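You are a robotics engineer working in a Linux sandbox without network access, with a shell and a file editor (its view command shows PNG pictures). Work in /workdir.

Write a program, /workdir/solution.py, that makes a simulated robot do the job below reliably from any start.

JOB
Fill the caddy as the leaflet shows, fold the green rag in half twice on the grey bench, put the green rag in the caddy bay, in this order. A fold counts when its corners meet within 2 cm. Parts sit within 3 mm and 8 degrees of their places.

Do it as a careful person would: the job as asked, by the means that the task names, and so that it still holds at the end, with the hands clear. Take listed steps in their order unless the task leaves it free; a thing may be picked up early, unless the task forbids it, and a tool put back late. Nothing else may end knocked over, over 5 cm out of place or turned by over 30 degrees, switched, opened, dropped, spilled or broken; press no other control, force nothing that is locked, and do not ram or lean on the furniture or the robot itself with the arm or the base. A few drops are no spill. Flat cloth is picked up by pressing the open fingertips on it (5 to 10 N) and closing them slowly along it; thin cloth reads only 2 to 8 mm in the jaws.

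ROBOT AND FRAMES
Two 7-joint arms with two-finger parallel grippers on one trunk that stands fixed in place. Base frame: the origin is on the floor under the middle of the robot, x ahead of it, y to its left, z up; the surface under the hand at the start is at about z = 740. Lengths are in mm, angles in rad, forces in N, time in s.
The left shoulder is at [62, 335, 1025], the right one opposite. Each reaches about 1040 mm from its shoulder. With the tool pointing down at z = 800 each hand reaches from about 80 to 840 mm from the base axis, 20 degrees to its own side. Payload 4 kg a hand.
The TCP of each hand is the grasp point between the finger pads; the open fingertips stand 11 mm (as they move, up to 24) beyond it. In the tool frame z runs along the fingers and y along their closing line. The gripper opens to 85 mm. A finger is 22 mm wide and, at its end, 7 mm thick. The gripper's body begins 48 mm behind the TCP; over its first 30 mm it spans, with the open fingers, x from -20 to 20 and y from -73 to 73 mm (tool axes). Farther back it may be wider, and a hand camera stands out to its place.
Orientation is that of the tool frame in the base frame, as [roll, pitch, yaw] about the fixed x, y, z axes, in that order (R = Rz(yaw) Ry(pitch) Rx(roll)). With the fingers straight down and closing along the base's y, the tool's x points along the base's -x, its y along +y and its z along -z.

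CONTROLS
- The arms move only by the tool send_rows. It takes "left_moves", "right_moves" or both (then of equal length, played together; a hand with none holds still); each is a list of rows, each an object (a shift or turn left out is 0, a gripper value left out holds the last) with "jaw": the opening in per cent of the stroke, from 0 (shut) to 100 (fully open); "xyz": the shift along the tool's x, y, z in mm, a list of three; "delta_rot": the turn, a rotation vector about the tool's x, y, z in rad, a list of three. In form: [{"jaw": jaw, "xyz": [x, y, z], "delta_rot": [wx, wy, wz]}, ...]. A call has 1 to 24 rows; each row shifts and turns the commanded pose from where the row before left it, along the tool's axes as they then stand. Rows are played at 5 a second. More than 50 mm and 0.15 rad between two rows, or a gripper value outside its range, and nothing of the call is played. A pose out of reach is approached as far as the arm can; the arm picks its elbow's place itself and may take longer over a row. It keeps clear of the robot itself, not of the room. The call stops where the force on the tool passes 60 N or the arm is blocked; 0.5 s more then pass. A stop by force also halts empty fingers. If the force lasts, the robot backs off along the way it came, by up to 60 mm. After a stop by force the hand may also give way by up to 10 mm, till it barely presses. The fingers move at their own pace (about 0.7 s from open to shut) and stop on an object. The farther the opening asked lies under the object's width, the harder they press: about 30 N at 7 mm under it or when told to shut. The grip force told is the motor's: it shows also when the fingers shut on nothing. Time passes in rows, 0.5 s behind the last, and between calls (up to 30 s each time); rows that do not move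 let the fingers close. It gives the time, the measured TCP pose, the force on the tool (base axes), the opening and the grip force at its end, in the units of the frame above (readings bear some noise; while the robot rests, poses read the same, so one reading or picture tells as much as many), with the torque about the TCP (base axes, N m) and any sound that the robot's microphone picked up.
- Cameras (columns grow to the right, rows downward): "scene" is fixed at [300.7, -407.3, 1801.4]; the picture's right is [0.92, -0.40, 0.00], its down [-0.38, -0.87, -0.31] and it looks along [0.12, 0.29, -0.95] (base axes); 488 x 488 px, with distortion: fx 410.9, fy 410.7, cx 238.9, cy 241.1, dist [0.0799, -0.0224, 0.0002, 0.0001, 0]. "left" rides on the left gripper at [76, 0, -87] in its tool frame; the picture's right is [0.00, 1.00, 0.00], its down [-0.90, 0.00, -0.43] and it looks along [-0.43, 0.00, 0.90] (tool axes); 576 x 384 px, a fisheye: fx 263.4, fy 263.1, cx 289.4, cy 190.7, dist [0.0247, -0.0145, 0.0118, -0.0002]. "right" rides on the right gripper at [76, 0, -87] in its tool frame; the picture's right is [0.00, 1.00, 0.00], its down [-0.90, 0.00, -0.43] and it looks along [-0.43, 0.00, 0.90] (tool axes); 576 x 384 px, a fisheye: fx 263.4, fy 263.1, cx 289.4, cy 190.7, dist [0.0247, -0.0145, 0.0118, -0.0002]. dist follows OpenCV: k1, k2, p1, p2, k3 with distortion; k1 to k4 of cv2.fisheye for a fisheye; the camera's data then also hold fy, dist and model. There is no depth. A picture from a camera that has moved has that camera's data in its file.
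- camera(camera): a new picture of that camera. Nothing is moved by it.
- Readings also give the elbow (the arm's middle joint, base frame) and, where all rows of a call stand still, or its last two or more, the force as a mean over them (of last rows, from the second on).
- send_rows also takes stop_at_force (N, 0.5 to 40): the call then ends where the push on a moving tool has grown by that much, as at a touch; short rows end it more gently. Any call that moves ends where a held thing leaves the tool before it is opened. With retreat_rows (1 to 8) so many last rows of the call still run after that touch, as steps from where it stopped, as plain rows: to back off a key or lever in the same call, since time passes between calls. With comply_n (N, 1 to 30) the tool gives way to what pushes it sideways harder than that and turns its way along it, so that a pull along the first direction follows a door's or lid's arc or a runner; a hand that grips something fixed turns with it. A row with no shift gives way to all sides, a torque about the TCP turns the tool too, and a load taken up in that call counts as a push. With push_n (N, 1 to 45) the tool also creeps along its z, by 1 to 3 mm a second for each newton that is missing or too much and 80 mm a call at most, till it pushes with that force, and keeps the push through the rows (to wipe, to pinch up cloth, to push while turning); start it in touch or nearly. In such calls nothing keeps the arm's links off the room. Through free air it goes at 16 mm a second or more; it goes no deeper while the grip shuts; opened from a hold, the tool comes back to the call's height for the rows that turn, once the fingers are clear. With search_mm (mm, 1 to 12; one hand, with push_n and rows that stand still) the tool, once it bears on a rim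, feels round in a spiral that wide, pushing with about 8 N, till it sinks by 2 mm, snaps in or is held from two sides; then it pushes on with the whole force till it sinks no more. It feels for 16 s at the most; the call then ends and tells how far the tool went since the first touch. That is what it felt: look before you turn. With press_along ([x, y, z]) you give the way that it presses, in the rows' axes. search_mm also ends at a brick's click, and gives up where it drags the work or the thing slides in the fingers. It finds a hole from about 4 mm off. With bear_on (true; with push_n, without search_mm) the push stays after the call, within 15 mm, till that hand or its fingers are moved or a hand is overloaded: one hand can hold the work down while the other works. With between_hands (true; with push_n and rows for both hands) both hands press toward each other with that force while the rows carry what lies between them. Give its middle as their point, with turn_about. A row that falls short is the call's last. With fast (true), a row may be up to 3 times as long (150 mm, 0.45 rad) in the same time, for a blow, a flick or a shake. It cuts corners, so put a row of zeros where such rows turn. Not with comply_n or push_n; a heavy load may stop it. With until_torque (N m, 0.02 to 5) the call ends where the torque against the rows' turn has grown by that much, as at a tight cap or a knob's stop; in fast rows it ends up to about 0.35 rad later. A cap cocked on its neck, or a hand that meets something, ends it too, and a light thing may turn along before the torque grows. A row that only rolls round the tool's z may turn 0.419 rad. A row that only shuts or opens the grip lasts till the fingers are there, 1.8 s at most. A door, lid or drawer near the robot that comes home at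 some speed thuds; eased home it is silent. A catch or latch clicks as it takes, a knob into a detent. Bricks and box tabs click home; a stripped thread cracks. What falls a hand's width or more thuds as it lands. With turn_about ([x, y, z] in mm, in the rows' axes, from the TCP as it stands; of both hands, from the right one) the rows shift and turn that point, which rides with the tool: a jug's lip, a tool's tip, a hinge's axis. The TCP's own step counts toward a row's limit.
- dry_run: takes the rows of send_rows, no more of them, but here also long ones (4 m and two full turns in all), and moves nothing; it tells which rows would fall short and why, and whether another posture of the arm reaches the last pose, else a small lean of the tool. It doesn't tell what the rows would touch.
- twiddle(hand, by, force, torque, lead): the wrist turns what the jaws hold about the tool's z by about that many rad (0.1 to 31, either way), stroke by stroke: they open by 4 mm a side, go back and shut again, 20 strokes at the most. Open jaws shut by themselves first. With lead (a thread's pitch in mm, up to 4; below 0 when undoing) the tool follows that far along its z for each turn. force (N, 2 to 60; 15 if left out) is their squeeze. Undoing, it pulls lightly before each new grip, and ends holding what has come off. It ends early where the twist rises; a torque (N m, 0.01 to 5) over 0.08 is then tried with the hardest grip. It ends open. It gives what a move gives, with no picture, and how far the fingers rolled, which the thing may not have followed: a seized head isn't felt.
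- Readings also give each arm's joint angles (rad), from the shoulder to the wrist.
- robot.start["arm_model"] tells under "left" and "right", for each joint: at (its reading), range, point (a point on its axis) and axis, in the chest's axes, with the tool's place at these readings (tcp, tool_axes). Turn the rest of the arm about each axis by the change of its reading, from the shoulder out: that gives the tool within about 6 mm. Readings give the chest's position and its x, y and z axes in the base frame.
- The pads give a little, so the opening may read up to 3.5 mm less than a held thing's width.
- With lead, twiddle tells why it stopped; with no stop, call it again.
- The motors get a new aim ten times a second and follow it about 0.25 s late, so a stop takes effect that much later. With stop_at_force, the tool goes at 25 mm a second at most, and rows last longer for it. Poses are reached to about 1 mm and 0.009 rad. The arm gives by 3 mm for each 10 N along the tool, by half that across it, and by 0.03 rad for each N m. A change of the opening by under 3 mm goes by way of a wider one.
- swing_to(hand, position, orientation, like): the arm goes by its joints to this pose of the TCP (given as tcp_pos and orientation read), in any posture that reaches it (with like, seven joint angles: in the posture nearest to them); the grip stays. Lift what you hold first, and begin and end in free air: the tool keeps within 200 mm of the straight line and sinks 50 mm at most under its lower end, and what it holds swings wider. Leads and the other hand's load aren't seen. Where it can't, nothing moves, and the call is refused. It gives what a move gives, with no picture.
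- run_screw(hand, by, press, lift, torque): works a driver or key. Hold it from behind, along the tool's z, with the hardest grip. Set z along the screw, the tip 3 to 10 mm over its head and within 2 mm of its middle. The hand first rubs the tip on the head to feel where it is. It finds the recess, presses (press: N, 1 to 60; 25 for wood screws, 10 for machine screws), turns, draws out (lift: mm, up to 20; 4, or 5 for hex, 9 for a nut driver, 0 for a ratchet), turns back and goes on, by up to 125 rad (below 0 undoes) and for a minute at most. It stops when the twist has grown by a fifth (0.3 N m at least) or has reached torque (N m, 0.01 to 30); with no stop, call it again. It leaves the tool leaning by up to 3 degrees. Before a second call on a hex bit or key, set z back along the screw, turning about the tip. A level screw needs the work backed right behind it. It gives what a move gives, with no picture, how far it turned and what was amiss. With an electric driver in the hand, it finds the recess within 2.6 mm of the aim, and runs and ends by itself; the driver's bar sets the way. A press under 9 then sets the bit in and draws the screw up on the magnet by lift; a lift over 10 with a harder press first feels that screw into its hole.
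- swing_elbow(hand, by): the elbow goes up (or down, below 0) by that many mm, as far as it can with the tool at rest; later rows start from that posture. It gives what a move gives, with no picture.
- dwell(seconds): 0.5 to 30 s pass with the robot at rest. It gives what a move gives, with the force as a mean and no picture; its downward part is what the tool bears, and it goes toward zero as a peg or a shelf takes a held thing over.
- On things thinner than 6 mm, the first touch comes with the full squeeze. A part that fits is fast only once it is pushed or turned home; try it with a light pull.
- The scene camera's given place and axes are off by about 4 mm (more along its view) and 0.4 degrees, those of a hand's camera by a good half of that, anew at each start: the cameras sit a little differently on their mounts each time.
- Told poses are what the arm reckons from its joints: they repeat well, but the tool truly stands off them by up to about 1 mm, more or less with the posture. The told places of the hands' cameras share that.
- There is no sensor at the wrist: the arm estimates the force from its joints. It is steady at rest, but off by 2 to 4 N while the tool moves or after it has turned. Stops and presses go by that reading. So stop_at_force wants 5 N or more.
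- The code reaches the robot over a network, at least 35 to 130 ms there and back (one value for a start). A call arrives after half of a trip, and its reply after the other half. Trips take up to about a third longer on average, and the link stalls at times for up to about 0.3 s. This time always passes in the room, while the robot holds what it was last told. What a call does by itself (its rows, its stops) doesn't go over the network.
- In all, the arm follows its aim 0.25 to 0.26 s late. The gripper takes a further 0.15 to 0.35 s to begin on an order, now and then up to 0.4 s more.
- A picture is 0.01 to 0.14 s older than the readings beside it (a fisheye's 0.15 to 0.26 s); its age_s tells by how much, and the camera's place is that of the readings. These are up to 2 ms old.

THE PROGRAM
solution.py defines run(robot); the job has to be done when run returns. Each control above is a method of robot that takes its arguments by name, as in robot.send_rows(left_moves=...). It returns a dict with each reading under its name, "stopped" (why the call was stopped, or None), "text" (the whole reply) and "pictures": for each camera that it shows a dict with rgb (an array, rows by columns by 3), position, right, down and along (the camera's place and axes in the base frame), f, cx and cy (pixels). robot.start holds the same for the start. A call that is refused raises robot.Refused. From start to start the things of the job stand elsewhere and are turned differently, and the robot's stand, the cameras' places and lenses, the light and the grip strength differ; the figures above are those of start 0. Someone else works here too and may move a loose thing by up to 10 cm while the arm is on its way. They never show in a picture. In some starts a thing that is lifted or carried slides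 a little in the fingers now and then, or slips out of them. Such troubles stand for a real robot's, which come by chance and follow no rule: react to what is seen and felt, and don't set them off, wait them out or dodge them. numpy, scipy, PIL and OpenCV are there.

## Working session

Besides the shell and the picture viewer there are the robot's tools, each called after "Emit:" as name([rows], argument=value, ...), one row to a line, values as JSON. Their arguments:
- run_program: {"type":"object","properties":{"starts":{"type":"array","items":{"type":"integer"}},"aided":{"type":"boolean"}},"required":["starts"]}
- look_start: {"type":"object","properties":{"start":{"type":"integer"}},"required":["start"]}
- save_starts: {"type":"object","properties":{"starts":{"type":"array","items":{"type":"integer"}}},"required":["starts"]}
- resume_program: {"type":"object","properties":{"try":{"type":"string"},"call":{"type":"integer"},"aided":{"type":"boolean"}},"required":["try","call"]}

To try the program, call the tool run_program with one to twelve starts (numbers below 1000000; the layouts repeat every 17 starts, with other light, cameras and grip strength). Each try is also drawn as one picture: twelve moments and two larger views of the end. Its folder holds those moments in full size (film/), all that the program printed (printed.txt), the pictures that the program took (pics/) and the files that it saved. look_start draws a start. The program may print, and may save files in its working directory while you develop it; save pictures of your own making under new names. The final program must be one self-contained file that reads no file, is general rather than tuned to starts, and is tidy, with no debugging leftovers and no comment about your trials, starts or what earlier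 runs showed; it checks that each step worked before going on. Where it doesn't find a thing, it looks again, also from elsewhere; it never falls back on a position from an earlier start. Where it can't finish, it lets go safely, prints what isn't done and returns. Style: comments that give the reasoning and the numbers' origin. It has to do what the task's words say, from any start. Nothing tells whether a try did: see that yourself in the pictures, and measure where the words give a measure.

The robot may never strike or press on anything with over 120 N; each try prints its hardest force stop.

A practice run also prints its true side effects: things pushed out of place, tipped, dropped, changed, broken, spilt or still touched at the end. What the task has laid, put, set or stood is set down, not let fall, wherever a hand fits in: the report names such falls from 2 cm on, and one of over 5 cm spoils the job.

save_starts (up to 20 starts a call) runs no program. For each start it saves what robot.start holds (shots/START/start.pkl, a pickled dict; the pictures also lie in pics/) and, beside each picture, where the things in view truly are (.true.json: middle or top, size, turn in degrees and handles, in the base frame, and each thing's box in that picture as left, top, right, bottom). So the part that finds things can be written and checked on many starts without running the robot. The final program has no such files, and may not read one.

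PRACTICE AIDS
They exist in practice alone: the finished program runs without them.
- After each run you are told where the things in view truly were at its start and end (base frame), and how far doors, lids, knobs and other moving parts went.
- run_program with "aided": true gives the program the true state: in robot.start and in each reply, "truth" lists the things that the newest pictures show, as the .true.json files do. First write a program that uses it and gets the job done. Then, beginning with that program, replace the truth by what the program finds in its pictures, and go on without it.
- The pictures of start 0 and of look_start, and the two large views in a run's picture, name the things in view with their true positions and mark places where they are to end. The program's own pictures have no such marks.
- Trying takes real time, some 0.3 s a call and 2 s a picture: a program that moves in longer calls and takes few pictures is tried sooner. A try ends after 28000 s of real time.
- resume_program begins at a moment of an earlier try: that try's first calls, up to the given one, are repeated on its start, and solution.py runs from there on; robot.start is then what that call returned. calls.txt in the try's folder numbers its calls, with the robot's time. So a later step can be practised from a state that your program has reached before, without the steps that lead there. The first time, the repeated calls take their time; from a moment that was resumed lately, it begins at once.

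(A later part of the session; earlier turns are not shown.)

```bash
cd /workdir/dev; wc -l *.py; cat var.sh; cat p10_geom.py
```

```text
     1 arm.py
    15 data.py
    46 dbg.py
    21 dbg_parts.py
    33 dbg_rag.py
     4 ed.py
    10 env.py
    35 fake.py
    28 layouts.py
    13 lg.py
    16 mont.py
   199 p10_geom.py
   359 p20_motion.py
   239 p30_sight.py
   184 p35_things.py
   190 p38_site.py
   330 p40_parts.py
   655 p50_rag.py
   178 r2.py
    46 replay.py
    19 state.py
    14 sum.py
    30 t_drag.py
    14 t_fold2.py
    33 t_guard.py
     6 t_parts.py
    37 t_rag.py
    20 t_scoop.py
    11 t_site.py
    10 t_stow.py
    27 t_survey.py
    22 tops.py
    26 util.py
     1 var.py
  2872 total
cd /workdir/dev; echo "VAR=$1" > var.py; shift; ./mk.sh p10_geom.py p20_motion.py dbg.py arm.py var.py "$@"
import contextlib
import functools
import itertools

import cv2
import numpy as np
from scipy import ndimage
from scipy.optimize import least_squares
from scipy.spatial.transform import Rotation

AHEAD, LEFT, UP = np.eye(3)
BENCH = 740.0  # height of the bench top, as the task tells it


# ---------------------------------------------------------------- geometry

def unit(v):
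    v = np.asarray(v, float)
    return v / max(np.linalg.norm(v), 1e-12)


def norm(v):
    return float(np.linalg.norm(v))


def wrap(angle):
    return (angle + np.pi) % (2 * np.pi) - np.pi


def heading(angle):
    return np.array([np.cos(angle), np.sin(angle), 0.0])


def angle_of(v):
    return float(np.arctan2(v[1], v[0]))


def at_height(p, z):
    return np.array([p[0], p[1], z], float)


def turn(rotvec):
    return cv2.Rodrigues(np.asarray(rotvec, float))[0]


def rotvec_of(R):
    return Rotation.from_matrix(R).as_rotvec()


def tool_down(side, lean=0.0, roll=0.0):
    """Tool axes with the fingers down and the camera towards heading `side`.

    `lean` tips the wrist towards the camera's side, `roll` towards tool y.
    """
    x = heading(side)
    R = np.column_stack([x, np.cross(-UP, x), -UP])
    return R @ turn([0, -lean, 0]) @ turn([roll, 0, 0])


class View:
    """One picture with its lens model."""

    def __init__(self, pic, mount=np.zeros(6)):
        self.rgb = np.ascontiguousarray(pic["rgb"])
        self.h, self.w = self.rgb.shape[:2]
        u, _, vt = np.linalg.svd(np.column_stack([pic["right"], pic["down"], pic["along"]]))
        self.told = np.array(pic["position"], float), u @ vt
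        self.remount(mount)
        self.f = np.array([pic["f"], pic.get("fy", pic["f"])], float)
        self.c = np.array([pic["cx"], pic["cy"]], float)
        self.fisheye = pic.get("model") == "fisheye"
        self.k = np.array(pic.get("dist", np.zeros(5)), float)
        # 1 where the room shows: inside the lens's circle and not behind the robot.
        self.clear = (cv2.blur(self.rgb.max(2), (5, 5)) > 3).astype(np.float32)

    def remount(self, mount):
        """Correct the told place by a shift and a turn in the camera's own axes."""
        pos, R = self.told
        self.pos, self.R = pos + R @ mount[:3], R @ turn(mount[3:])

    def _bend(self, t):
        k, s = self.k, t * t
        if self.fisheye:
            return t * (1 + s * (k[0] + s * (k[1] + s * (k[2] + s * k[3]))))
        return t * (1 + s * (k[0] + s * (k[1] + s * k[4])))

    def project(self, points):
        q = (np.asarray(points, float) - self.pos) @ self.R
        r = np.maximum(np.hypot(q[..., 0], q[..., 1]), 1e-9)
        t = np.minimum(np.arctan2(r, q[..., 2]), 1.6 if self.fisheye else 1.1)
        t = self._bend(t if self.fisheye else np.tan(t))
        return q[..., :2] * (t / r)[..., None] * self.f + self.c

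    def rays(self, pixels):
        m = (np.asarray(pixels, float) - self.c) / self.f
        r = np.maximum(np.hypot(m[..., 0], m[..., 1]), 1e-9)
        t = r.copy()
        for _ in range(6):
            t = t * r / self._bend(t)
        t = t if self.fisheye else np.arctan(t)
        d = np.concatenate([m * (np.sin(t) / r)[..., None], np.cos(t)[..., None]], -1)
        return d @ self.R.T

    def on_plane(self, pixels, z):
        d = self.rays(pixels)
        return self.pos + d * ((z - self.pos[2]) / np.minimum(d[..., 2], -1e-3))[..., None]

    def hide(self, balls, margin=10):
        """Mark what balls (x, y, z, radius) cover, and a margin (px) round it."""
        for ball in balls:
            ray = ball[:3] - self.pos
            if ray @ self.R[:, 2] > 0.35 * norm(ray) and norm(ray) > 1.5 * ball[3]:
                radius = self.f[0] * np.arcsin(ball[3] / norm(ray)) + margin
                cv2.circle(self.clear, self.project(ball[:3]).astype(int).tolist(), int(radius), 0, -1)

    def smooth(self):
        return cv2.GaussianBlur(self.rgb.astype(np.float32), (0, 0), 0.7)

    def tone(self):
        """Colour against the bench's: log ratios red/green and blue/green, and log brightness.

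        Cast and exposure differ from camera to camera and the light falls off
        across the bench, so brightness is taken against the bench nearby.
        """
        red, green, blue = np.moveaxis(np.log(self.smooth + 40), 2, 0)
        tone = np.dstack([red - green, blue - green, (red + green + blue) / 3])
        spots = self.on_plane(np.dstack(np.meshgrid(np.arange(0, self.w, 4), np.arange(0, self.h, 4))), BENCH)
        small = tone[::4, ::4]
        bench = (np.abs(spots[..., :2] - [540, -120]) < [190, 500]).all(2) & (self.clear[::4, ::4] > 0)
        grey = np.array([0, 0, 5.1])
        for within in ([0.13, 0.16, 0.6], [0.06, 0.07, 0.45], [0.04, 0.05, 0.35]):
            like = bench & (np.abs(small - grey) < within).all(2)
            grey = np.median(small[like], axis=0) if like.sum() > 30 else grey
        weight = like.astype(np.float32)
        light = cv2.GaussianBlur(weight * (small[..., 2] - grey[2]), (0, 0), 12)
        light /= cv2.GaussianBlur(weight, (0, 0), 12) + 0.01
        tone[..., 2] -= cv2.resize(light, (self.w, self.h))
        return (tone - grey).astype(np.float32)


def sample(image, pixels):
    """Bilinear values of an image at an array of (column, row) places."""
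    pixels = np.asarray(pixels, np.float32)
    flat = pixels.reshape(-1, 2)
    width = 1024  # cv2.remap takes no map side of 32767 or more
    padded = np.zeros(((len(flat) // width + 1) * width, 2), np.float32)
    padded[:len(flat)] = flat
    out = cv2.remap(image, padded.reshape(-1, width, 2), None, cv2.INTER_LINEAR)
    out = out.reshape((-1,) + image.shape[2:])[:len(flat)]
    return out.reshape(pixels.shape[:-1] + image.shape[2:])


class Arm:
    """Kinematics of one arm from the model that the robot tells."""

    def __init__(self, model, chest, chest_axes):
        C = np.array(chest_axes, float).T
        self.q0 = np.array(model["at"], float)
        self.range = np.array(model["range"], float)
        self.points = np.array(model["point"], float) @ C.T + chest
        self.axes = np.array([unit(a) for a in model["axis"]]) @ C.T
        self.tcp = C @ np.array(model["tcp"], float) + chest
        u, _, vt = np.linalg.svd(C @ np.array(model["tool_axes"], float).T)
        self.tool = u @ vt

    def forward(self, q):
        """TCP, tool axes, and each joint's point and axis."""
        R, t = np.eye(3), np.zeros(3)
        points, axes = np.empty((7, 3)), np.empty((7, 3))
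        for i in range(7):
            points[i], axes[i] = R @ self.points[i] + t, R @ self.axes[i]
            step = turn(axes[i] * (q[i] - self.q0[i]))
            R, t = step @ R, step @ (t - points[i]) + points[i]
        return R @ self.tcp + t, R @ self.tool, points, axes

    def solve(self, p, R, q, upright=0.0, steps=40):
        """Joint angles near q for a pose, or None.

        With `upright` the spare freedom is used to raise the elbow.
        """
        q = np.array(q, float)
        low, high = self.range[:, 0] + 0.04, self.range[:, 1] - 0.04
        for i in range(steps):
            at, axes_at, points, axes = self.forward(q)
            error = np.concatenate([(p - at) / 300, cv2.Rodrigues(R @ axes_at.T)[0].ravel()])
            free = upright if i < steps - 8 else 0.0
            if norm(error) < 1e-3 and not free:
                return q
            J = np.vstack([np.cross(axes, at - points).T / 300, axes.T])
            inverse = J.T @ np.linalg.inv(J @ J.T + 1e-3 * np.eye(6))
            dq = inverse @ error
            if free:
                rise = np.zeros(7)
                rise[:3] = np.cross(axes[:3], points[3] - points[:3])[:, 2] / 300
                dq += free * (np.eye(7) - inverse @ J) @ rise
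            q = np.clip(q + dq * min(1.0, 0.4 / max(np.abs(dq).max(), 1e-9)), low, high)
        return None
```

```bash
cd /workdir/dev; cat p20_motion.py
```

```text
# --------------------------------------------------------------- obstacles

class Box:
    def __init__(self, foot, size, axes=np.eye(3)):
        self.half, self.axes = np.array(size, float) / 2, axes
        self.middle = foot + axes[:, 2] * self.half[2]

    def distance(self, points):
        d = np.abs((points - self.middle) @ self.axes) - self.half
        return np.linalg.norm(np.maximum(d, 0), axis=-1) + np.minimum(d.max(-1), 0)


class Rod:
    def __init__(self, foot, axis, length, radius):
        self.axis, self.half, self.radius = axis, length / 2, radius
        self.middle = foot + axis * self.half

    def distance(self, points):
        along = (points - self.middle) @ self.axis
        out = np.linalg.norm(points - self.middle - along[..., None] * self.axis, axis=-1)
        a, b = np.abs(along) - self.half, out - self.radius
        return np.hypot(np.maximum(a, 0), np.maximum(b, 0)) + np.minimum(np.maximum(a, b), 0)


class Room:
    """What is known to stand about, as named lists of solids."""

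    def __init__(self):
        self.solids = {}

    def gap(self, balls, touching=()):
        """Least distance of balls (x, y, z, radius) from the solids, and whose it is."""
        gaps = [(float((solid.distance(balls[..., :3]) - balls[..., 3]).min()), name)
                for name, solids in self.solids.items() if name not in touching
                for solid in solids]
        return min(gaps, default=(np.inf, None))


# ------------------------------------------------------------------ motion

class Trouble(Exception):
    """A step went wrong in a way that calls for a new look and a new try."""


class Blocked(Trouble):
    """A move cannot be made; nothing has moved."""


def toward(way, angle):
    """The level rotation vector that tips fingers which point down towards a way."""
    return np.cross(way, UP) * angle


def split_pose(R):
    """Tool axes as (level rotation vector that tips the tool, camera side)."""
    axis = np.cross(-UP, R[:, 2])
    tip = unit(axis) * np.arctan2(norm(axis), -R[2, 2])
    return tip, angle_of(turn(-tip) @ R[:, 0])


def join_pose(tip, side):
    return turn(tip) @ tool_down(side)


def finger_length(width):
    """How far the fingertips stand beyond the TCP: 11 mm open, 24 mm shut, on an arc."""
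    return float(np.interp(width, [0, 20, 42, 65, 85], [24.5, 24, 22.5, 18, 11]))


def gripper_balls(width):
    """The hand as balls (x, y, z, radius) in the tool frame, fingers first."""
    end, y = finger_length(width), width / 2
    half = [(x, y + 3.5, end - d, 3.5) for x in (-7.5, 0, 7.5) for d in (3.5, 11, 19, 27, 35)]
    for x in (-7, 7):  # the links bulge outwards behind the 38 mm long pads
        half += [(x, y + 8, end - 46, 9), (x, y + 17, end - 61, 13), (x, y / 2 + 35, end - 78, 14),
                 (x, 54, -78, 17)]
    half += [(0, 24, -68, 20), (56, 25, -153, 29)]
    body = [(0, 0, -68, 20), (0, 0, -108, 41), (0, 0, -145, 41), (0, 0, -185, 39),
            (0, 0, -225, 39), (0, 0, -265, 41), (0, 0, -310, 48),
            (83, 0, -100, 21), (55, 0, -115, 20), (56, 0, -153, 29), (-45, 0, -104, 21)]
    half = np.array(half, float)
    return np.vstack([half, half * [1, -1, 1, 1], body])


class Goal:
    """A pose that a hand passes, with the speed (mm/s), opening and clearance of the way there."""

    def __init__(self, p, R=None, jaw=None, speed=220.0, clearance=None):
        self.p, self.R, self.jaw, self.speed = np.array(p, float), R, jaw, speed
        self.clearance = clearance


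class Hand:
    STROKE = 85.0
    UPPER, FORE, WRIST = 420.8, 314.4, 309.5  # link lengths of the told arm model
    SHUT = finger_length(0)

    def __init__(self, rig, name):
        self.rig, self.name = rig, name
        start = rig.robot.start
        self.arm = Arm(start["arm_model"][name], np.array(start["chest position"]),
                       start["chest axes"])
        self.shoulder = self.arm.points[1]
        self.mount = np.zeros(6)  # how its camera sits off the told place
        self.load = np.empty((0, 4))  # what it holds, as balls in the tool frame

    def read(self, key):
        return np.array(self.rig.readings[f"{self.name}_{key}"], float)

    p = property(lambda self: self.read("tcp_pos"))
    R = property(lambda self: Rotation.from_euler("xyz", self.read("orientation")).as_matrix())
    q = property(lambda self: self.read("joint angles"))
    force = property(lambda self: self.read("force"))
    width = property(lambda self: float(self.read("gripper_width")))
    tip = property(lambda self: self.p + self.SHUT * self.R[:, 2])
    side = property(lambda self: split_pose(self.R)[1])

    def bearing(self, p):
        return angle_of(np.asarray(p) - self.shoulder)

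    def elbow(self, wrist):
        """The elbow's highest place for a place of the wrist."""
        line = wrist - self.shoulder
        d = np.clip(norm(line), 150, self.UPPER + self.FORE - 1)
        along = (d * d + self.UPPER ** 2 - self.FORE ** 2) / (2 * d)
        u = unit(line)
        return self.shoulder + along * u + np.sqrt(self.UPPER ** 2 - along ** 2) * unit(UP - u[2] * u)

    def ease(self, p, R):
        """Least margin (rad) that the elbow-up posture keeps at a pose.

        Outside it the wrist flips over or a joint meets its stop (the told
        ranges, less a little), and the arm then swings its elbow into the room.
        """
        wrist = p - self.WRIST * R[:, 2]
        line = wrist - self.shoulder
        if not 200 < norm(line) < self.UPPER + self.FORE - 1:
            return -1.0
        elbow = self.elbow(wrist)
        along = unit(wrist - elbow)
        across = heading(angle_of(line) + np.pi / 2)
        fold = np.arccos(along @ unit(elbow - self.shoulder))
        bend = np.arccos(np.clip(R[:, 2] @ along, -1, 1))
        swivel = np.arctan2(R[:, 2] @ across, R[:, 2] @ np.cross(across, along))
        roll = np.arctan2(along @ R[:, 1], along @ R[:, 0])
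        return float(min(fold - 0.4, 2.4 - fold, bend - 0.25, 1.97 - bend, 1.5 - abs(swivel),
                         2.75 - abs(roll), (norm(line[:2]) - 130) / 200))

    def posture(self, p, R):
        """The elbow-up joint angles for a pose, or None if it is out of reach."""
        seed = [self.arm.axes[0, 2] * self.bearing(p - self.WRIST * R[:, 2]),
                0.6, 0.0, 1.3, 0.0, 1.2, 0.0]
        _, axes, _, joint_axes = self.arm.forward(seed)
        seed[6] = np.sign(joint_axes[6, 2]) * wrap(split_pose(R)[1] - split_pose(axes)[1])
        return self.arm.solve(p, R, seed, upright=0.5)

    def balls(self, p, R, width, elbow=None, laden=True):
        """Hand, load and arm as balls in the base frame; the elbow is up unless it is given."""
        hand = np.vstack([gripper_balls(width)] + [self.load] * laden)
        hand[:, :3] = p + hand[:, :3] @ R.T
        wrist = p - self.WRIST * R[:, 2]
        elbow = self.elbow(wrist) if elbow is None else elbow
        return np.vstack([hand, np.linspace([*wrist, 46], [*elbow, 50], 8),
                          np.linspace([*elbow, 52], [*self.shoulder, 52], 9)])

    body = property(lambda self: self.balls(self.p, self.R, self.width, self.read("elbow")))

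    def raise_elbow(self):
        """Move by move the elbow drifts sideways, in the end into the wall."""
        if norm(self.read("elbow") - self.elbow(self.p - self.WRIST * self.R[:, 2])) > 70:
            with contextlib.suppress(Trouble):
                self.rig.call("swing_elbow", hand=self.name, by=200)

    def least_lean(self, place, side, along=None, tilt=np.zeros(3)):
        """The most upright pose with this camera side that the arm takes easily.

        `place` gives the TCP for given tool axes. The tool is tipped by `tilt`
        and leans in the upright plane of heading `along` (else of the shoulder).
        """
        along = self.bearing(place(tool_down(side))) if along is None else along
        for lean in sorted(np.arange(-0.9, 0.91, 0.03), key=abs):
            R = join_pose(tilt + toward(heading(along), lean), side)
            if self.ease(place(R), R) > 0.08:
                return place(R), R
        raise Blocked(f"the {self.name} hand cannot reach {np.round(place(tool_down(side)))}")

    def tip_at(self, point, side=None, speed=200.0, jaw=None, **leaning):
        """The goal that brings the shut fingertips to a point."""
        pose = self.least_lean(lambda R: point - self.SHUT * R[:, 2],
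                               self.side if side is None else side, **leaning)
        return Goal(*pose, jaw=jaw, speed=speed)

    def shifted(self, by, speed=200.0, jaw=None):
        """The goal that shifts the fingertips and turns the tool no more than it must."""
        try:
            return self.tip_at(self.tip + by, speed=speed, jaw=jaw, tilt=split_pose(self.R)[0])
        except Blocked:
            return Goal(self.p + by, jaw=jaw, speed=speed)

    def aim(self, target, distance, side):
        """The goal from which the camera sees a target clear of the fingers."""
        camera, sight = np.array([76, 0, -87.0]), np.array([-np.sin(0.1), 0, np.cos(0.1)])
        return Goal(*self.least_lean(lambda R: target - R @ (camera + distance * sight), side))

    def legs(self, goals):
        """Start and end of each leg as (place, tip, side).

        Turns go round the way that keeps the last joint off its stops, which
        lie where the camera faces the shoulder.
        """
        q = self.q
        _, R, _, axes = self.arm.forward(np.append(q[:6], 0.0))
        mid = self.bearing(self.p) + wrap(split_pose(R)[1] - self.bearing(self.p))
        wound = mid - q[6] * float(axes[6] @ R[:, 2])
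        last = (self.p, split_pose(self.R)[0], wound + wrap(self.side - wound))
        out = []
        for goal in goals:
            tip, side = last[1:]
            if goal.R is not None:
                tip, side = split_pose(goal.R)
                mid = self.bearing(goal.p - self.WRIST * goal.R[:, 2])
                near = last[2] + wrap(side - last[2])
                side = near if abs(near - last[2]) < 0.3 else mid + wrap(side - mid)
            out.append((last, (goal.p, tip, side)))
            last = out[-1][1]
        return out

    def go(self, *goals, **options):
        return self.rig.go({self: goals}, **options)

    def highest(self, p, R, limit):
        """The highest place over p, up to a limit, at which the arm still takes these axes."""
        places = (at_height(p, z) for z in np.arange(limit, p[2], -15))
        return next((place for place in places if self.ease(place, R) > 0), p)

    def travel(self, goal, jaw=None):
        """Go to a goal by the lowest way that is free: up, across and down."""
        self.raise_elbow()
        low, high = sorted((self.p[2], goal.p[2]))
        inner = at_height((self.p + goal.p) / 2 * [1, 0.7, 0], low)  # room to turn in, off the wall
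        for clearance, detour, rise in itertools.product((12, 3), (0, 1), (0, 35, 80, 130, 190)):
            stops = [(inner, self.R), (inner, goal.R)] * detour + [(goal.p, goal.R)]
            route = [Goal(self.highest(self.p, self.R, high + rise), speed=150)]
            route += [Goal(self.highest(p, R, high + rise), R, jaw, clearance=clearance) for p, R in stops]
            with contextlib.suppress(Blocked):
                return self.go(*route, Goal(goal.p, goal.R, speed=120))
        raise Blocked(f"the {self.name} hand finds no way to {np.round(goal.p)}")

    def view(self, target, distance, sides):
        """Look at a target with the camera on the first of these sides that can be reached."""
        for side in sides:
            with contextlib.suppress(Blocked):
                self.travel(self.aim(target, distance, side))
                return self.look()
        raise Blocked(f"the {self.name} hand cannot look at {np.round(target)}")

    def grip(self, width):
        return self.rig.send({self: [{"jaw": 100 * width / self.STROKE}]})

    def look(self):
        self.rig.wait(0.5)  # a picture is up to 0.26 s older than its pose
        view = View(self.rig.call("camera", camera=self.name)["pictures"][self.name], self.mount)
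        view.hide(self.body[:len(gripper_balls(0))], 5)
        view.hide(next(hand for hand in self.rig.hands if hand is not self).body)
        return view


class Rig:
    """The robot: both hands, the latest readings and what it knows of the room."""

    def __init__(self, robot):
        self.robot = robot
        self.readings = dict(robot.start)
        self.left, self.right = Hand(self, "left"), Hand(self, "right")
        self.hands = (self.left, self.right)
        self.room = Room()

    def call(self, control, **arguments):
        try:
            reply = getattr(self.robot, control)(**arguments)
        except self.robot.Refused as refusal:
            raise Trouble(f"{control} was refused: {refusal}") from None
        self.readings.update(reply)
        return reply

    def wait(self, seconds):
        self.call("dwell", seconds=seconds)

    def send(self, rows, **options):
        """Play rows, 24 to a call; gives the reason of a stop, or None."""
        for i in range(0, max(map(len, rows.values())), 24):
            moves = {hand.name + "_moves": r[i:i + 24] for hand, r in rows.items()}
            stopped = self.call("send_rows", **moves, **options)["stopped"]
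            if stopped:
                return stopped
        return None

    def gap(self, moving, touching=()):
        """Least clearance, and from what, of the moving hands {hand: balls}."""
        a, b = (moving[hand] if hand in moving else hand.body for hand in self.hands)
        between = np.linalg.norm(a[:, None, :3] - b[:, :3], axis=2) - a[:, None, 3] - b[:, 3]
        return min((float(between.min()) - 10, "other arm"),
                   self.room.gap(np.vstack(list(moving.values())), touching))

    def path(self, plan):
        """Row by row, poses {hand: (p, R, width)} through goals, and the clearance asked there."""
        legs = {hand: hand.legs(goals) for hand, goals in plan.items()}
        width = {hand: hand.width for hand in plan}
        for i in range(len(next(iter(plan.values())))):
            count = 1
            for hand, goals in plan.items():
                a, b = legs[hand][i]
                turning = np.hypot(norm(b[1] - a[1]), b[2] - a[2])
                step = min(goals[i].speed / 5, 48.0)  # 5 rows a second, 50 mm and 0.15 rad a row
                count = max(count, int(np.ceil(max(norm(b[0] - a[0]) / step, turning / 0.125))))
                width[hand] = width[hand] if goals[i].jaw is None else goals[i].jaw
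            for t in np.arange(1, count + 1) / count:
                poses = {}
                for hand in plan:
                    p, tip, side = (a + t * (b - a) for a, b in zip(*legs[hand][i]))
                    poses[hand] = (p, join_pose(tip, side), width[hand])
                yield poses, next(iter(plan.values()))[i].clearance

    def rows(self, plan, touching=()):
        """The rows for a plan; raises Blocked if hand or arm would hit something on it.

        The arm follows rows with the least turn of its joints, which foretells the elbow's way.
        """
        before = {hand: (hand.p, hand.R, hand.width) for hand in plan}
        joints = {hand: hand.q for hand in plan}
        least = min(self.gap({hand: hand.body for hand in plan}, touching)[0] - 1, 0)
        rows = {hand: [] for hand in plan}
        for poses, clearance in self.path(plan):
            moving = {}
            for hand, (p, R, width) in poses.items():
                q = hand.arm.solve(p, R, joints[hand])
                if q is None and clearance is not None:
                    raise Blocked("the way is out of reach")
                joints[hand] = joints[hand] if q is None else q
                moving[hand] = hand.balls(p, R, width, hand.arm.forward(joints[hand])[2][3])
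                p0, R0, width0 = before[hand]
                row = {"xyz": (R0.T @ (p - p0)).tolist(), "delta_rot": rotvec_of(R0.T @ R).tolist()}
                rows[hand].append(row if width == width0 else {**row, "jaw": 100 * width / Hand.STROKE})
            gap, name = self.gap(moving, touching)
            if gap < (least if clearance is None else clearance):
                raise Blocked(f"the way is blocked by the {name}")
            before = poses
        return rows

    def go(self, plan, touching=(), **options):
        """Lead one or both hands through their goals; gives the reason of a stop asked for."""
        stopped = self.send(self.rows(plan, touching), **options)
        if stopped and "stop_at_force" not in options:
            raise Trouble(stopped)
        if not stopped and any(norm(hand.p - goals[-1].p) > 25 for hand, goals in plan.items()):
            raise Trouble("a move fell short")
        return stopped
```

```bash
cd /workdir/dev; sed -n 1,340p p50_rag.py
```

```text
# ---------------------------------------------------------- seeing the rag

# The rag's print: six cells a side, each a green field and then a pale line, so
# that one of any two opposite edges ends in a pale hem.
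RAG, CELL, LINE = 297.0, 49.5, 7.0


def tints(view):
    """Log ratios green/red and green/blue, zero on grey things, and log brightness."""
    rgb = cv2.GaussianBlur(view.rgb.astype(np.float32), (0, 0), 0.7) + 6
    red, green, blue = np.moveaxis(np.log(rgb), 2, 0)
    a, b = green - red, green - blue
    grey = (np.abs(a) < 0.22) & (np.abs(b) < 0.25) & (rgb[..., 1] > 60)
    return a - np.median(a[grey]), b - np.median(b[grey]), green


class Corner:
    """One of the rag's own corners, with its edges ahead and back along the outline."""

    def __init__(self, p, ahead, back):
        self.p, self.ahead, self.back = p, ahead, back


class Sheet:
    """The rag as one picture shows it, mapped onto the surface under it."""

    def __init__(self, view, z=BENCH + 2):
        self.view, self.z = view, z
        self.rgb = view.rgb.astype(np.float32)
        self.green = np.minimum(*tints(view)[:2])
        origin = np.array([100.0, -600.0, z])
        x, y = np.meshgrid(np.arange(900.0), np.arange(1400.0), indexing="ij")
        green = self.read(self.green, origin + np.dstack([x, y, 0 * x]))
        core = cv2.erode((green > 0.14).astype(np.uint8), np.ones((9, 9))) > 0
        if core.sum() < 800:
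            raise Trouble("the rag is not in view")
        self.level = float(np.median(green[core]))
        mask = cv2.morphologyEx((green > 0.45 * self.level).astype(np.uint8), cv2.MORPH_OPEN,
                                np.ones((3, 3)))
        mask = cv2.morphologyEx(mask, cv2.MORPH_CLOSE,  # bridges the pale lines
                                cv2.getStructuringElement(cv2.MORPH_ELLIPSE, (21, 21)))
        line = max(cv2.findContours(mask, cv2.RETR_EXTERNAL, cv2.CHAIN_APPROX_NONE)[0],
                   key=cv2.contourArea)
        self.area = cv2.contourArea(line)
        self.origin, self.mask = origin, cv2.drawContours(0 * mask, [line], 0, 1, -1)
        rows, columns = np.nonzero(self.mask[::2, ::2])
        self.points = origin + 2.0 * np.column_stack([rows, columns, 0 * rows])
        self.middle = self.points.mean(0)
        ring = ndimage.gaussian_filter1d(line[:, 0, ::-1].astype(float), 1.5, axis=0, mode="wrap")
        if cv2.contourArea(ring.astype(np.float32), True) < 0:
            ring = ring[::-1]
        ring = np.vstack([ring, ring[:1]])
        run = np.append(0, np.cumsum(np.linalg.norm(np.diff(ring, axis=0), axis=1)))
        at = np.arange(0, run[-1], 2.0)  # anticlockwise, a point every 2 mm
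        self.outline = origin + np.column_stack([np.interp(at, run, ring[:, 0]),
                                                 np.interp(at, run, ring[:, 1]), 0 * at])

    def read(self, image, points):
        return sample(image, self.view.project(points))

    def profile(self, image, p, u, steps, half_width):
        """Values at p + steps * u, as the median over a band across u."""
        across = np.arange(-half_width, half_width + 1, 2.0)[:, None, None] * np.cross(UP, u)
        return np.median(self.read(image, p + np.asarray(steps)[:, None] * u + across), axis=0)

    def along(self, i):
        return self.outline[np.asarray(i) % len(self.outline)]

    def end(self, u):
        """The farthest point along u, and the way into the cloth from there."""
        p = self.outline[np.argmax(self.outline @ u)]
        near = self.points[np.linalg.norm(self.points - p, axis=1) < 55]
        return p, unit(near.mean(0) - p)

    def corners(self):
        """Square bends of the outline where the print starts as it does at an edge."""
        def edge(i, j):
            points = self.along(np.arange(i, j, np.sign(j - i)))
            _, spread, axes = np.linalg.svd(points - points.mean(0), full_matrices=False)
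            way = axes[0] * np.sign(axes[0] @ (points[-1] - points[0]))
            return points.mean(0), way, spread[1] / np.sqrt(len(points))

        def cell(p, u, v):
            g = self.profile(self.green, p + 22 * u, v, np.arange(64.0), 15)
            return (min(g[6:35].min(), g[55:].max()) - g[39:52].min()) / max(np.median(g[6:35]), 0.05)

        i = np.arange(len(self.outline))
        a, b = self.along(i + 12) - self.outline, self.along(i - 12) - self.outline
        inner = np.arctan2(np.cross(a, b)[:, 2], (a * b).sum(1)) % (2 * np.pi)
        found = []
        for k in i[(inner == ndimage.minimum_filter1d(inner, 15, mode="wrap")) & (inner < 2.1)]:
            (p, u, bent_u), (q, v, bent_v) = edge(k + 3, k + 26), edge(k - 3, k - 26)
            if abs(u @ v) > 0.35 or max(bent_u, bent_v) > 2.2:
                continue
            p = p + u * np.linalg.solve(np.column_stack([u, -v])[:2], (q - p)[:2])[0]
            if min(cell(p, u, v), cell(p, v, u)) > 0.35 and norm(p - self.outline[k]) < 9:
                found.append(Corner(p, u, v))
        return found

    def covers(self, points):
        return sample(self.mask, (np.asarray(points) - self.origin)[..., 1::-1]) > 0

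    def runs(self):
        """Stretches of the outline that follow a thread, as (first, last) index.

        There the pale lines meet the outline squarely and a cell apart.
        """
        count = len(self.outline)
        i = np.arange(count)
        tangent = self.along(i + 8) - self.along(i - 8)
        tangent /= np.linalg.norm(tangent, axis=1)[:, None]
        depth = np.arange(5, 34, 4.0)[:, None]
        bands = np.array([self.read(self.green, self.outline[:, None] + depth * way[:, None])
                          for way in np.cross(UP, tangent) + np.multiply.outer([0, -0.17, 0.17], tangent)])
        pale, field = bands.max(2).min(0), np.median(bands[0], axis=1)
        beside = np.minimum(np.roll(field, 7), np.roll(field, -7))
        lines = i[(pale == ndimage.minimum_filter1d(pale, 21, mode="wrap")) & (pale < 0.72 * beside)
                  & (beside > 0.6 * self.level)]

        def linked(a, b):
            chord = self.along(b) - self.along(a)
            return (abs(norm(chord) - CELL) < 9 and (b - a) % count < 32
                    and min(unit(chord) @ tangent[a], unit(chord) @ tangent[b]) > 0.95)

        def reach(a, step):
            beyond = self.along(a + step * np.arange(26)) - self.along(a)
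            straight = np.abs(np.cross(beyond, tangent[a % count])[:, 2]) < 4 + np.arange(26) / 8
            return a + step * (np.argmin(np.append(straight, False)) - 1)

        links = {a: b for a, b in zip(lines, np.roll(lines, -1)) if linked(a, b)}
        found = []
        for first in set(links) - set(links.values()):
            last = first
            while last in links:
                last = links[last]
            found.append((reach(first, -1), reach(first + (last - first) % count, 1)))
        return found

    def paleness(self, points):
        return np.clip(1 - self.read(self.green, points) / self.level, 0, 1)

    def crossings(self):
        """Where two pale lines cross on smooth cloth, as (place, heading of one line)."""
        def shifted(image, by):
            return cv2.warpAffine(image, np.array([[1, 0, -by[1] / 2], [0, 1, -by[0] / 2]]), image.shape)

        steps = np.arange(-260, 260, 2.0)
        grid = self.middle + np.dstack([*np.meshgrid(steps, steps, indexing="ij"), np.zeros((260, 260))])
        pale = self.paleness(grid)
        angles, scores = np.arange(12) * np.pi / 24, []
        for angle in angles:
            ways = [heading(angle + k * np.pi / 2) for k in range(4)]
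            arms = [np.mean([shifted(pale, r * u) for r in (7, 11, 15, 19)], axis=0) for u in ways]
            fields = [shifted(pale, 15 * (u + np.cross(UP, u))) for u in ways]
            scores.append(np.min(arms, axis=0) - np.max(fields, axis=0))
        best = np.max(scores, axis=0)
        peaks = (best == ndimage.maximum_filter(best, 15)) & (best > 0.17)
        return list(zip(grid[peaks], angles[np.argmax(scores, axis=0)[peaks]]))

    def line_length(self, p, u):
        """How far a pale line runs on from p, about along u, between green fields."""
        steps, lengths = np.arange(7, 44.0, 2)[:, None], []
        for slant in np.linspace(-0.2, 0.2, 9):
            way = unit(u + slant * np.cross(UP, u))
            line, a, b = (self.paleness(p + steps * way + k * np.cross(UP, way)) for k in (0, 11, -11))
            lengths.append(5 + 2 * np.argmin(np.append(line - np.maximum(a, b) > 0.1, False)))
        return max(lengths)

    def threads(self):
        """Pairs of places on one pale line of one layer, with room for a pinch at each."""
        def onward(i, u):
            for j, (q, angle) in enumerate(crossings):
                step = q - crossings[i][0]
                if (abs(norm(step) - CELL) < 8 and unit(step) @ u > 0.95
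                        and np.cos(4 * (angle_of(step) - angle)) > 0.5
                        and min(self.line_length(crossings[i][0], unit(step)),
                                self.line_length(q, -unit(step))) > 28):
                    return j, unit(step)
            return None, None

        def place(p, out):
            if min(self.line_length(p, way * np.cross(UP, out)) for way in (1, -1)) < 33:
                return None
            return p + np.clip(self.line_length(p, out) - 19, 0, 20) * out

        crossings, found = self.crossings(), []
        for (i, (p, angle)), k in itertools.product(enumerate(crossings), range(4)):
            u = heading(angle + k * np.pi / 2)
            first = place(p, -u)
            j, u = onward(i, u) if first is not None else (None, None)
            while j is not None:
                last = place(crossings[j][0], u)
                if last is not None and i < j:
                    found.append((first, last))
                j, u = onward(j, u)
        return found

    def promise(self, a, b):
        """A mark for a thread: long, and a cell's width from the outline as beside an edge."""
        n = np.cross(UP, unit(b - a))
        rim = any(self.covers([p + way * 40 * n for p in (a, b)]).all()
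                  and not self.covers([p + way * 54 * n for p in (a, b)]).any() for way in (1, -1))
        return norm(b - a) + 45 * rim - 0.1 * (a[0] + b[0]) / 2

    def free_edge(self, first, last):
        """Whether a stretch of the outline is a whole edge of well opened cloth, not a fold."""
        n = np.cross(UP, unit(self.along(last) - self.along(first)))
        return (last - first >= 115 and self.area > 0.55 * RAG ** 2
                and all(self.pale_line(self.along(i) + (CELL - LINE / 2) * n, n, 6) is not None
                        for i in (first + 14, last - 14)))

    def inset(self, i, step, ridge):
        """The first place from outline point i on where a pinch has both fingers on the cloth."""
        inward = np.cross(UP, ridge)
        fingers = np.array([way * 26 * inward + x * ridge for way in (-1, 1) for x in (-8, 8)])
        for k in range(9, 40):
            p = self.along(i + step * k) + 32 * inward
            if self.covers(p + fingers).all():
                return p
        return None

    def pale_line(self, p, u, within=9):
        """The middle of the pale line that crosses the way u near p, or None."""
        steps = np.arange(-within - 6, within + 6.1, 0.5)
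        g = ndimage.gaussian_filter1d(self.profile(self.green, p, u, steps, 14), 3)
        k = int(np.argmin(g))
        if abs(steps[k]) > within or g[k] > 0.72 * min(g[:k].max(), g[k:].max()):
            return None
        return p + steps[k] * u

    def border(self, p, u, half_width=14):
        """Where the green ends on the way u from p, a point within 40 mm of that edge."""
        steps = np.arange(-40, 40, 0.5)
        g = self.profile(self.green, p, u, steps, half_width)
        green = np.nonzero(g > 0.62 * self.level)[0]
        if not len(green):
            raise Trouble("the rag's edge is not where its outline is")
        return p + steps[green.max()] * u

    def near_corner(self, guess, out, n):
        """The green's corner near a guess, where an end facing `out` meets the edge facing -n."""
        p, q = self.border(guess + 35 * n, out, 24), self.border(guess - 35 * out, -n, 24)
        return p + n * ((q - p) @ n)

    def hem(self, a, b):
        """Width of pale cloth outside the green along the edge a to b, in line widths."""
        u, steps = np.cross(unit(b - a), UP), np.arange(-56, 19.0)
        starts = [self.border(p, u) for p in np.linspace(a, b, 14)[2:-2]]
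        rgb = np.median([self.profile(self.rgb, p, u, steps, 14) for p in starts], axis=0)
        green, bench = rgb[26:46].mean(0), rgb[-5:].mean(0)
        pale = rgb[:22][np.argmax(rgb[:22, 0])]
        shares = np.linalg.lstsq(np.column_stack([pale - bench, green - bench]), (rgb - bench).T,
                                 rcond=None)[0][0]
        return float(shares[55:65].sum() / max(shares[:22].sum(), 1.0))

    def rectangle(self):
        """Middle, long axis, the two side lengths and the share of it that is green."""
        middle, size, angle = cv2.minAreaRect(self.outline[:, :2].astype(np.float32))
        axis = heading(np.radians(angle) + (np.pi / 2 if size[1] > size[0] else 0))
        return at_height(middle, self.z), axis, max(size), min(size), self.area / np.prod(size)

    def midline(self, first, last):
        """Ends of the middle line that runs beside a stretch of the outline.

        None unless that is a whole free edge and the cloth is flat to well beyond
        the line: full width, and the printed lines at their pitch.
        """
        if last - first < 125:
            return None
        edge = self.along(np.arange(first + 8, last - 7))
        e = unit(edge[-20:].mean(0) - edge[:20].mean(0))
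        n = np.cross(UP, e)
        local = (self.points - edge.mean(0)) @ np.column_stack([e, n])
        low, high = np.percentile(local[(local[:, 1] > 20) & (local[:, 1] < 200), 0], [0.5, 99.5])
        covered = ((local > [low, 0]) & (local < [high, 235])).all(1).sum() * 4 / ((high - low) * 235)
        if abs(high - low - (RAG - LINE)) > 13 or covered < 0.93:
            return None
        a, b = (edge.mean(0) + x * e for x in (low, high))
        hem = self.hem(a, b) > 0.45
        ends = []
        for corner, out in ((a, -e), (b, e)):
            p = self.border(corner - 27 * out, -n) - LINE / 2 * n
            if not self.covers([p + 250 * n]).all():  # a deeper flap would not drop open
                return None
            for _ in range(3):
                p = self.pale_line(p + CELL * n, n, 6)
                if p is None:
                    return None
            # The middle is one border of the third line: the one away from the hem.
            ends.append(self.border(p + 20 * n, out, 10) - n * (20 + (LINE if hem else -LINE) / 2))
        return ends if abs(norm(ends[1] - ends[0]) - (RAG - LINE)) < 14 else None


# -------------------------------------------------------- handling the rag

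class Hold:
    """A grip on cloth at a point of the bench; what is gripped stands along `ridge`.

    As a pinch, both fingertips slide and raise a pleat. As a scoop, the finger
    on the side `scoop` slides on the bench and turns the cloth's edge up against
    the other one, which pins all layers down.
    """

    def __init__(self, hand, p, ridge, width=48.0, tilt=np.zeros(3), scoop=None, thickness=0.0):
        self.hand, self.p, self.width, self.scoop = hand, at_height(p, BENCH), width, scoop
        side = angle_of(ridge)
        self.side = side + np.pi * (abs(wrap(side - hand.bearing(p))) > 2.5)
        if scoop is not None:  # tipped so that both fingers touch at once
            tilt = tilt + toward(-scoop, thickness / width)
        self.leaning = {"along": self.side, "tilt": tilt}

        def place(R):
            lean = R[2, 0]  # a leaning fingertip touches with a corner, 11 mm off its middle
            touch = R @ [-11 * np.clip(lean / 0.15, -1, 1), 0, finger_length(width)]
            return self.p + UP * (4 + thickness / 2) - touch

        self.tcp, self.R = hand.least_lean(place, self.side, **self.leaning)

    @property
    def pose(self):
        return self.tcp, self.R, self.width

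    def closing(self, count):
        rows = [{"jaw": 100 * w / Hand.STROKE} for w in np.linspace(self.width, 0, count + 1)]
        rows += [{"jaw": 0}, {"jaw": 0}]
        if self.scoop is not None:  # the hand follows, a row late as the fingers are
            for row in rows[2:-1]:
                row["xyz"] = (self.R.T @ -self.scoop * self.width / 2 / count).tolist()
        return rows


class RagWork:
    """Spreads the rag, folds it twice and lays it in the bay."""

    PLEAT = 24.0  # half of a pinch's opening stands between the pads
    JUT = 26.0  # how far an end that is to be gripped juts over the bench's side
    # Jaw readings: a layer squeezes to 1.1 mm, and a pleat or a folded edge has two.
    HELD, MANY = 1.4, 3.7
```

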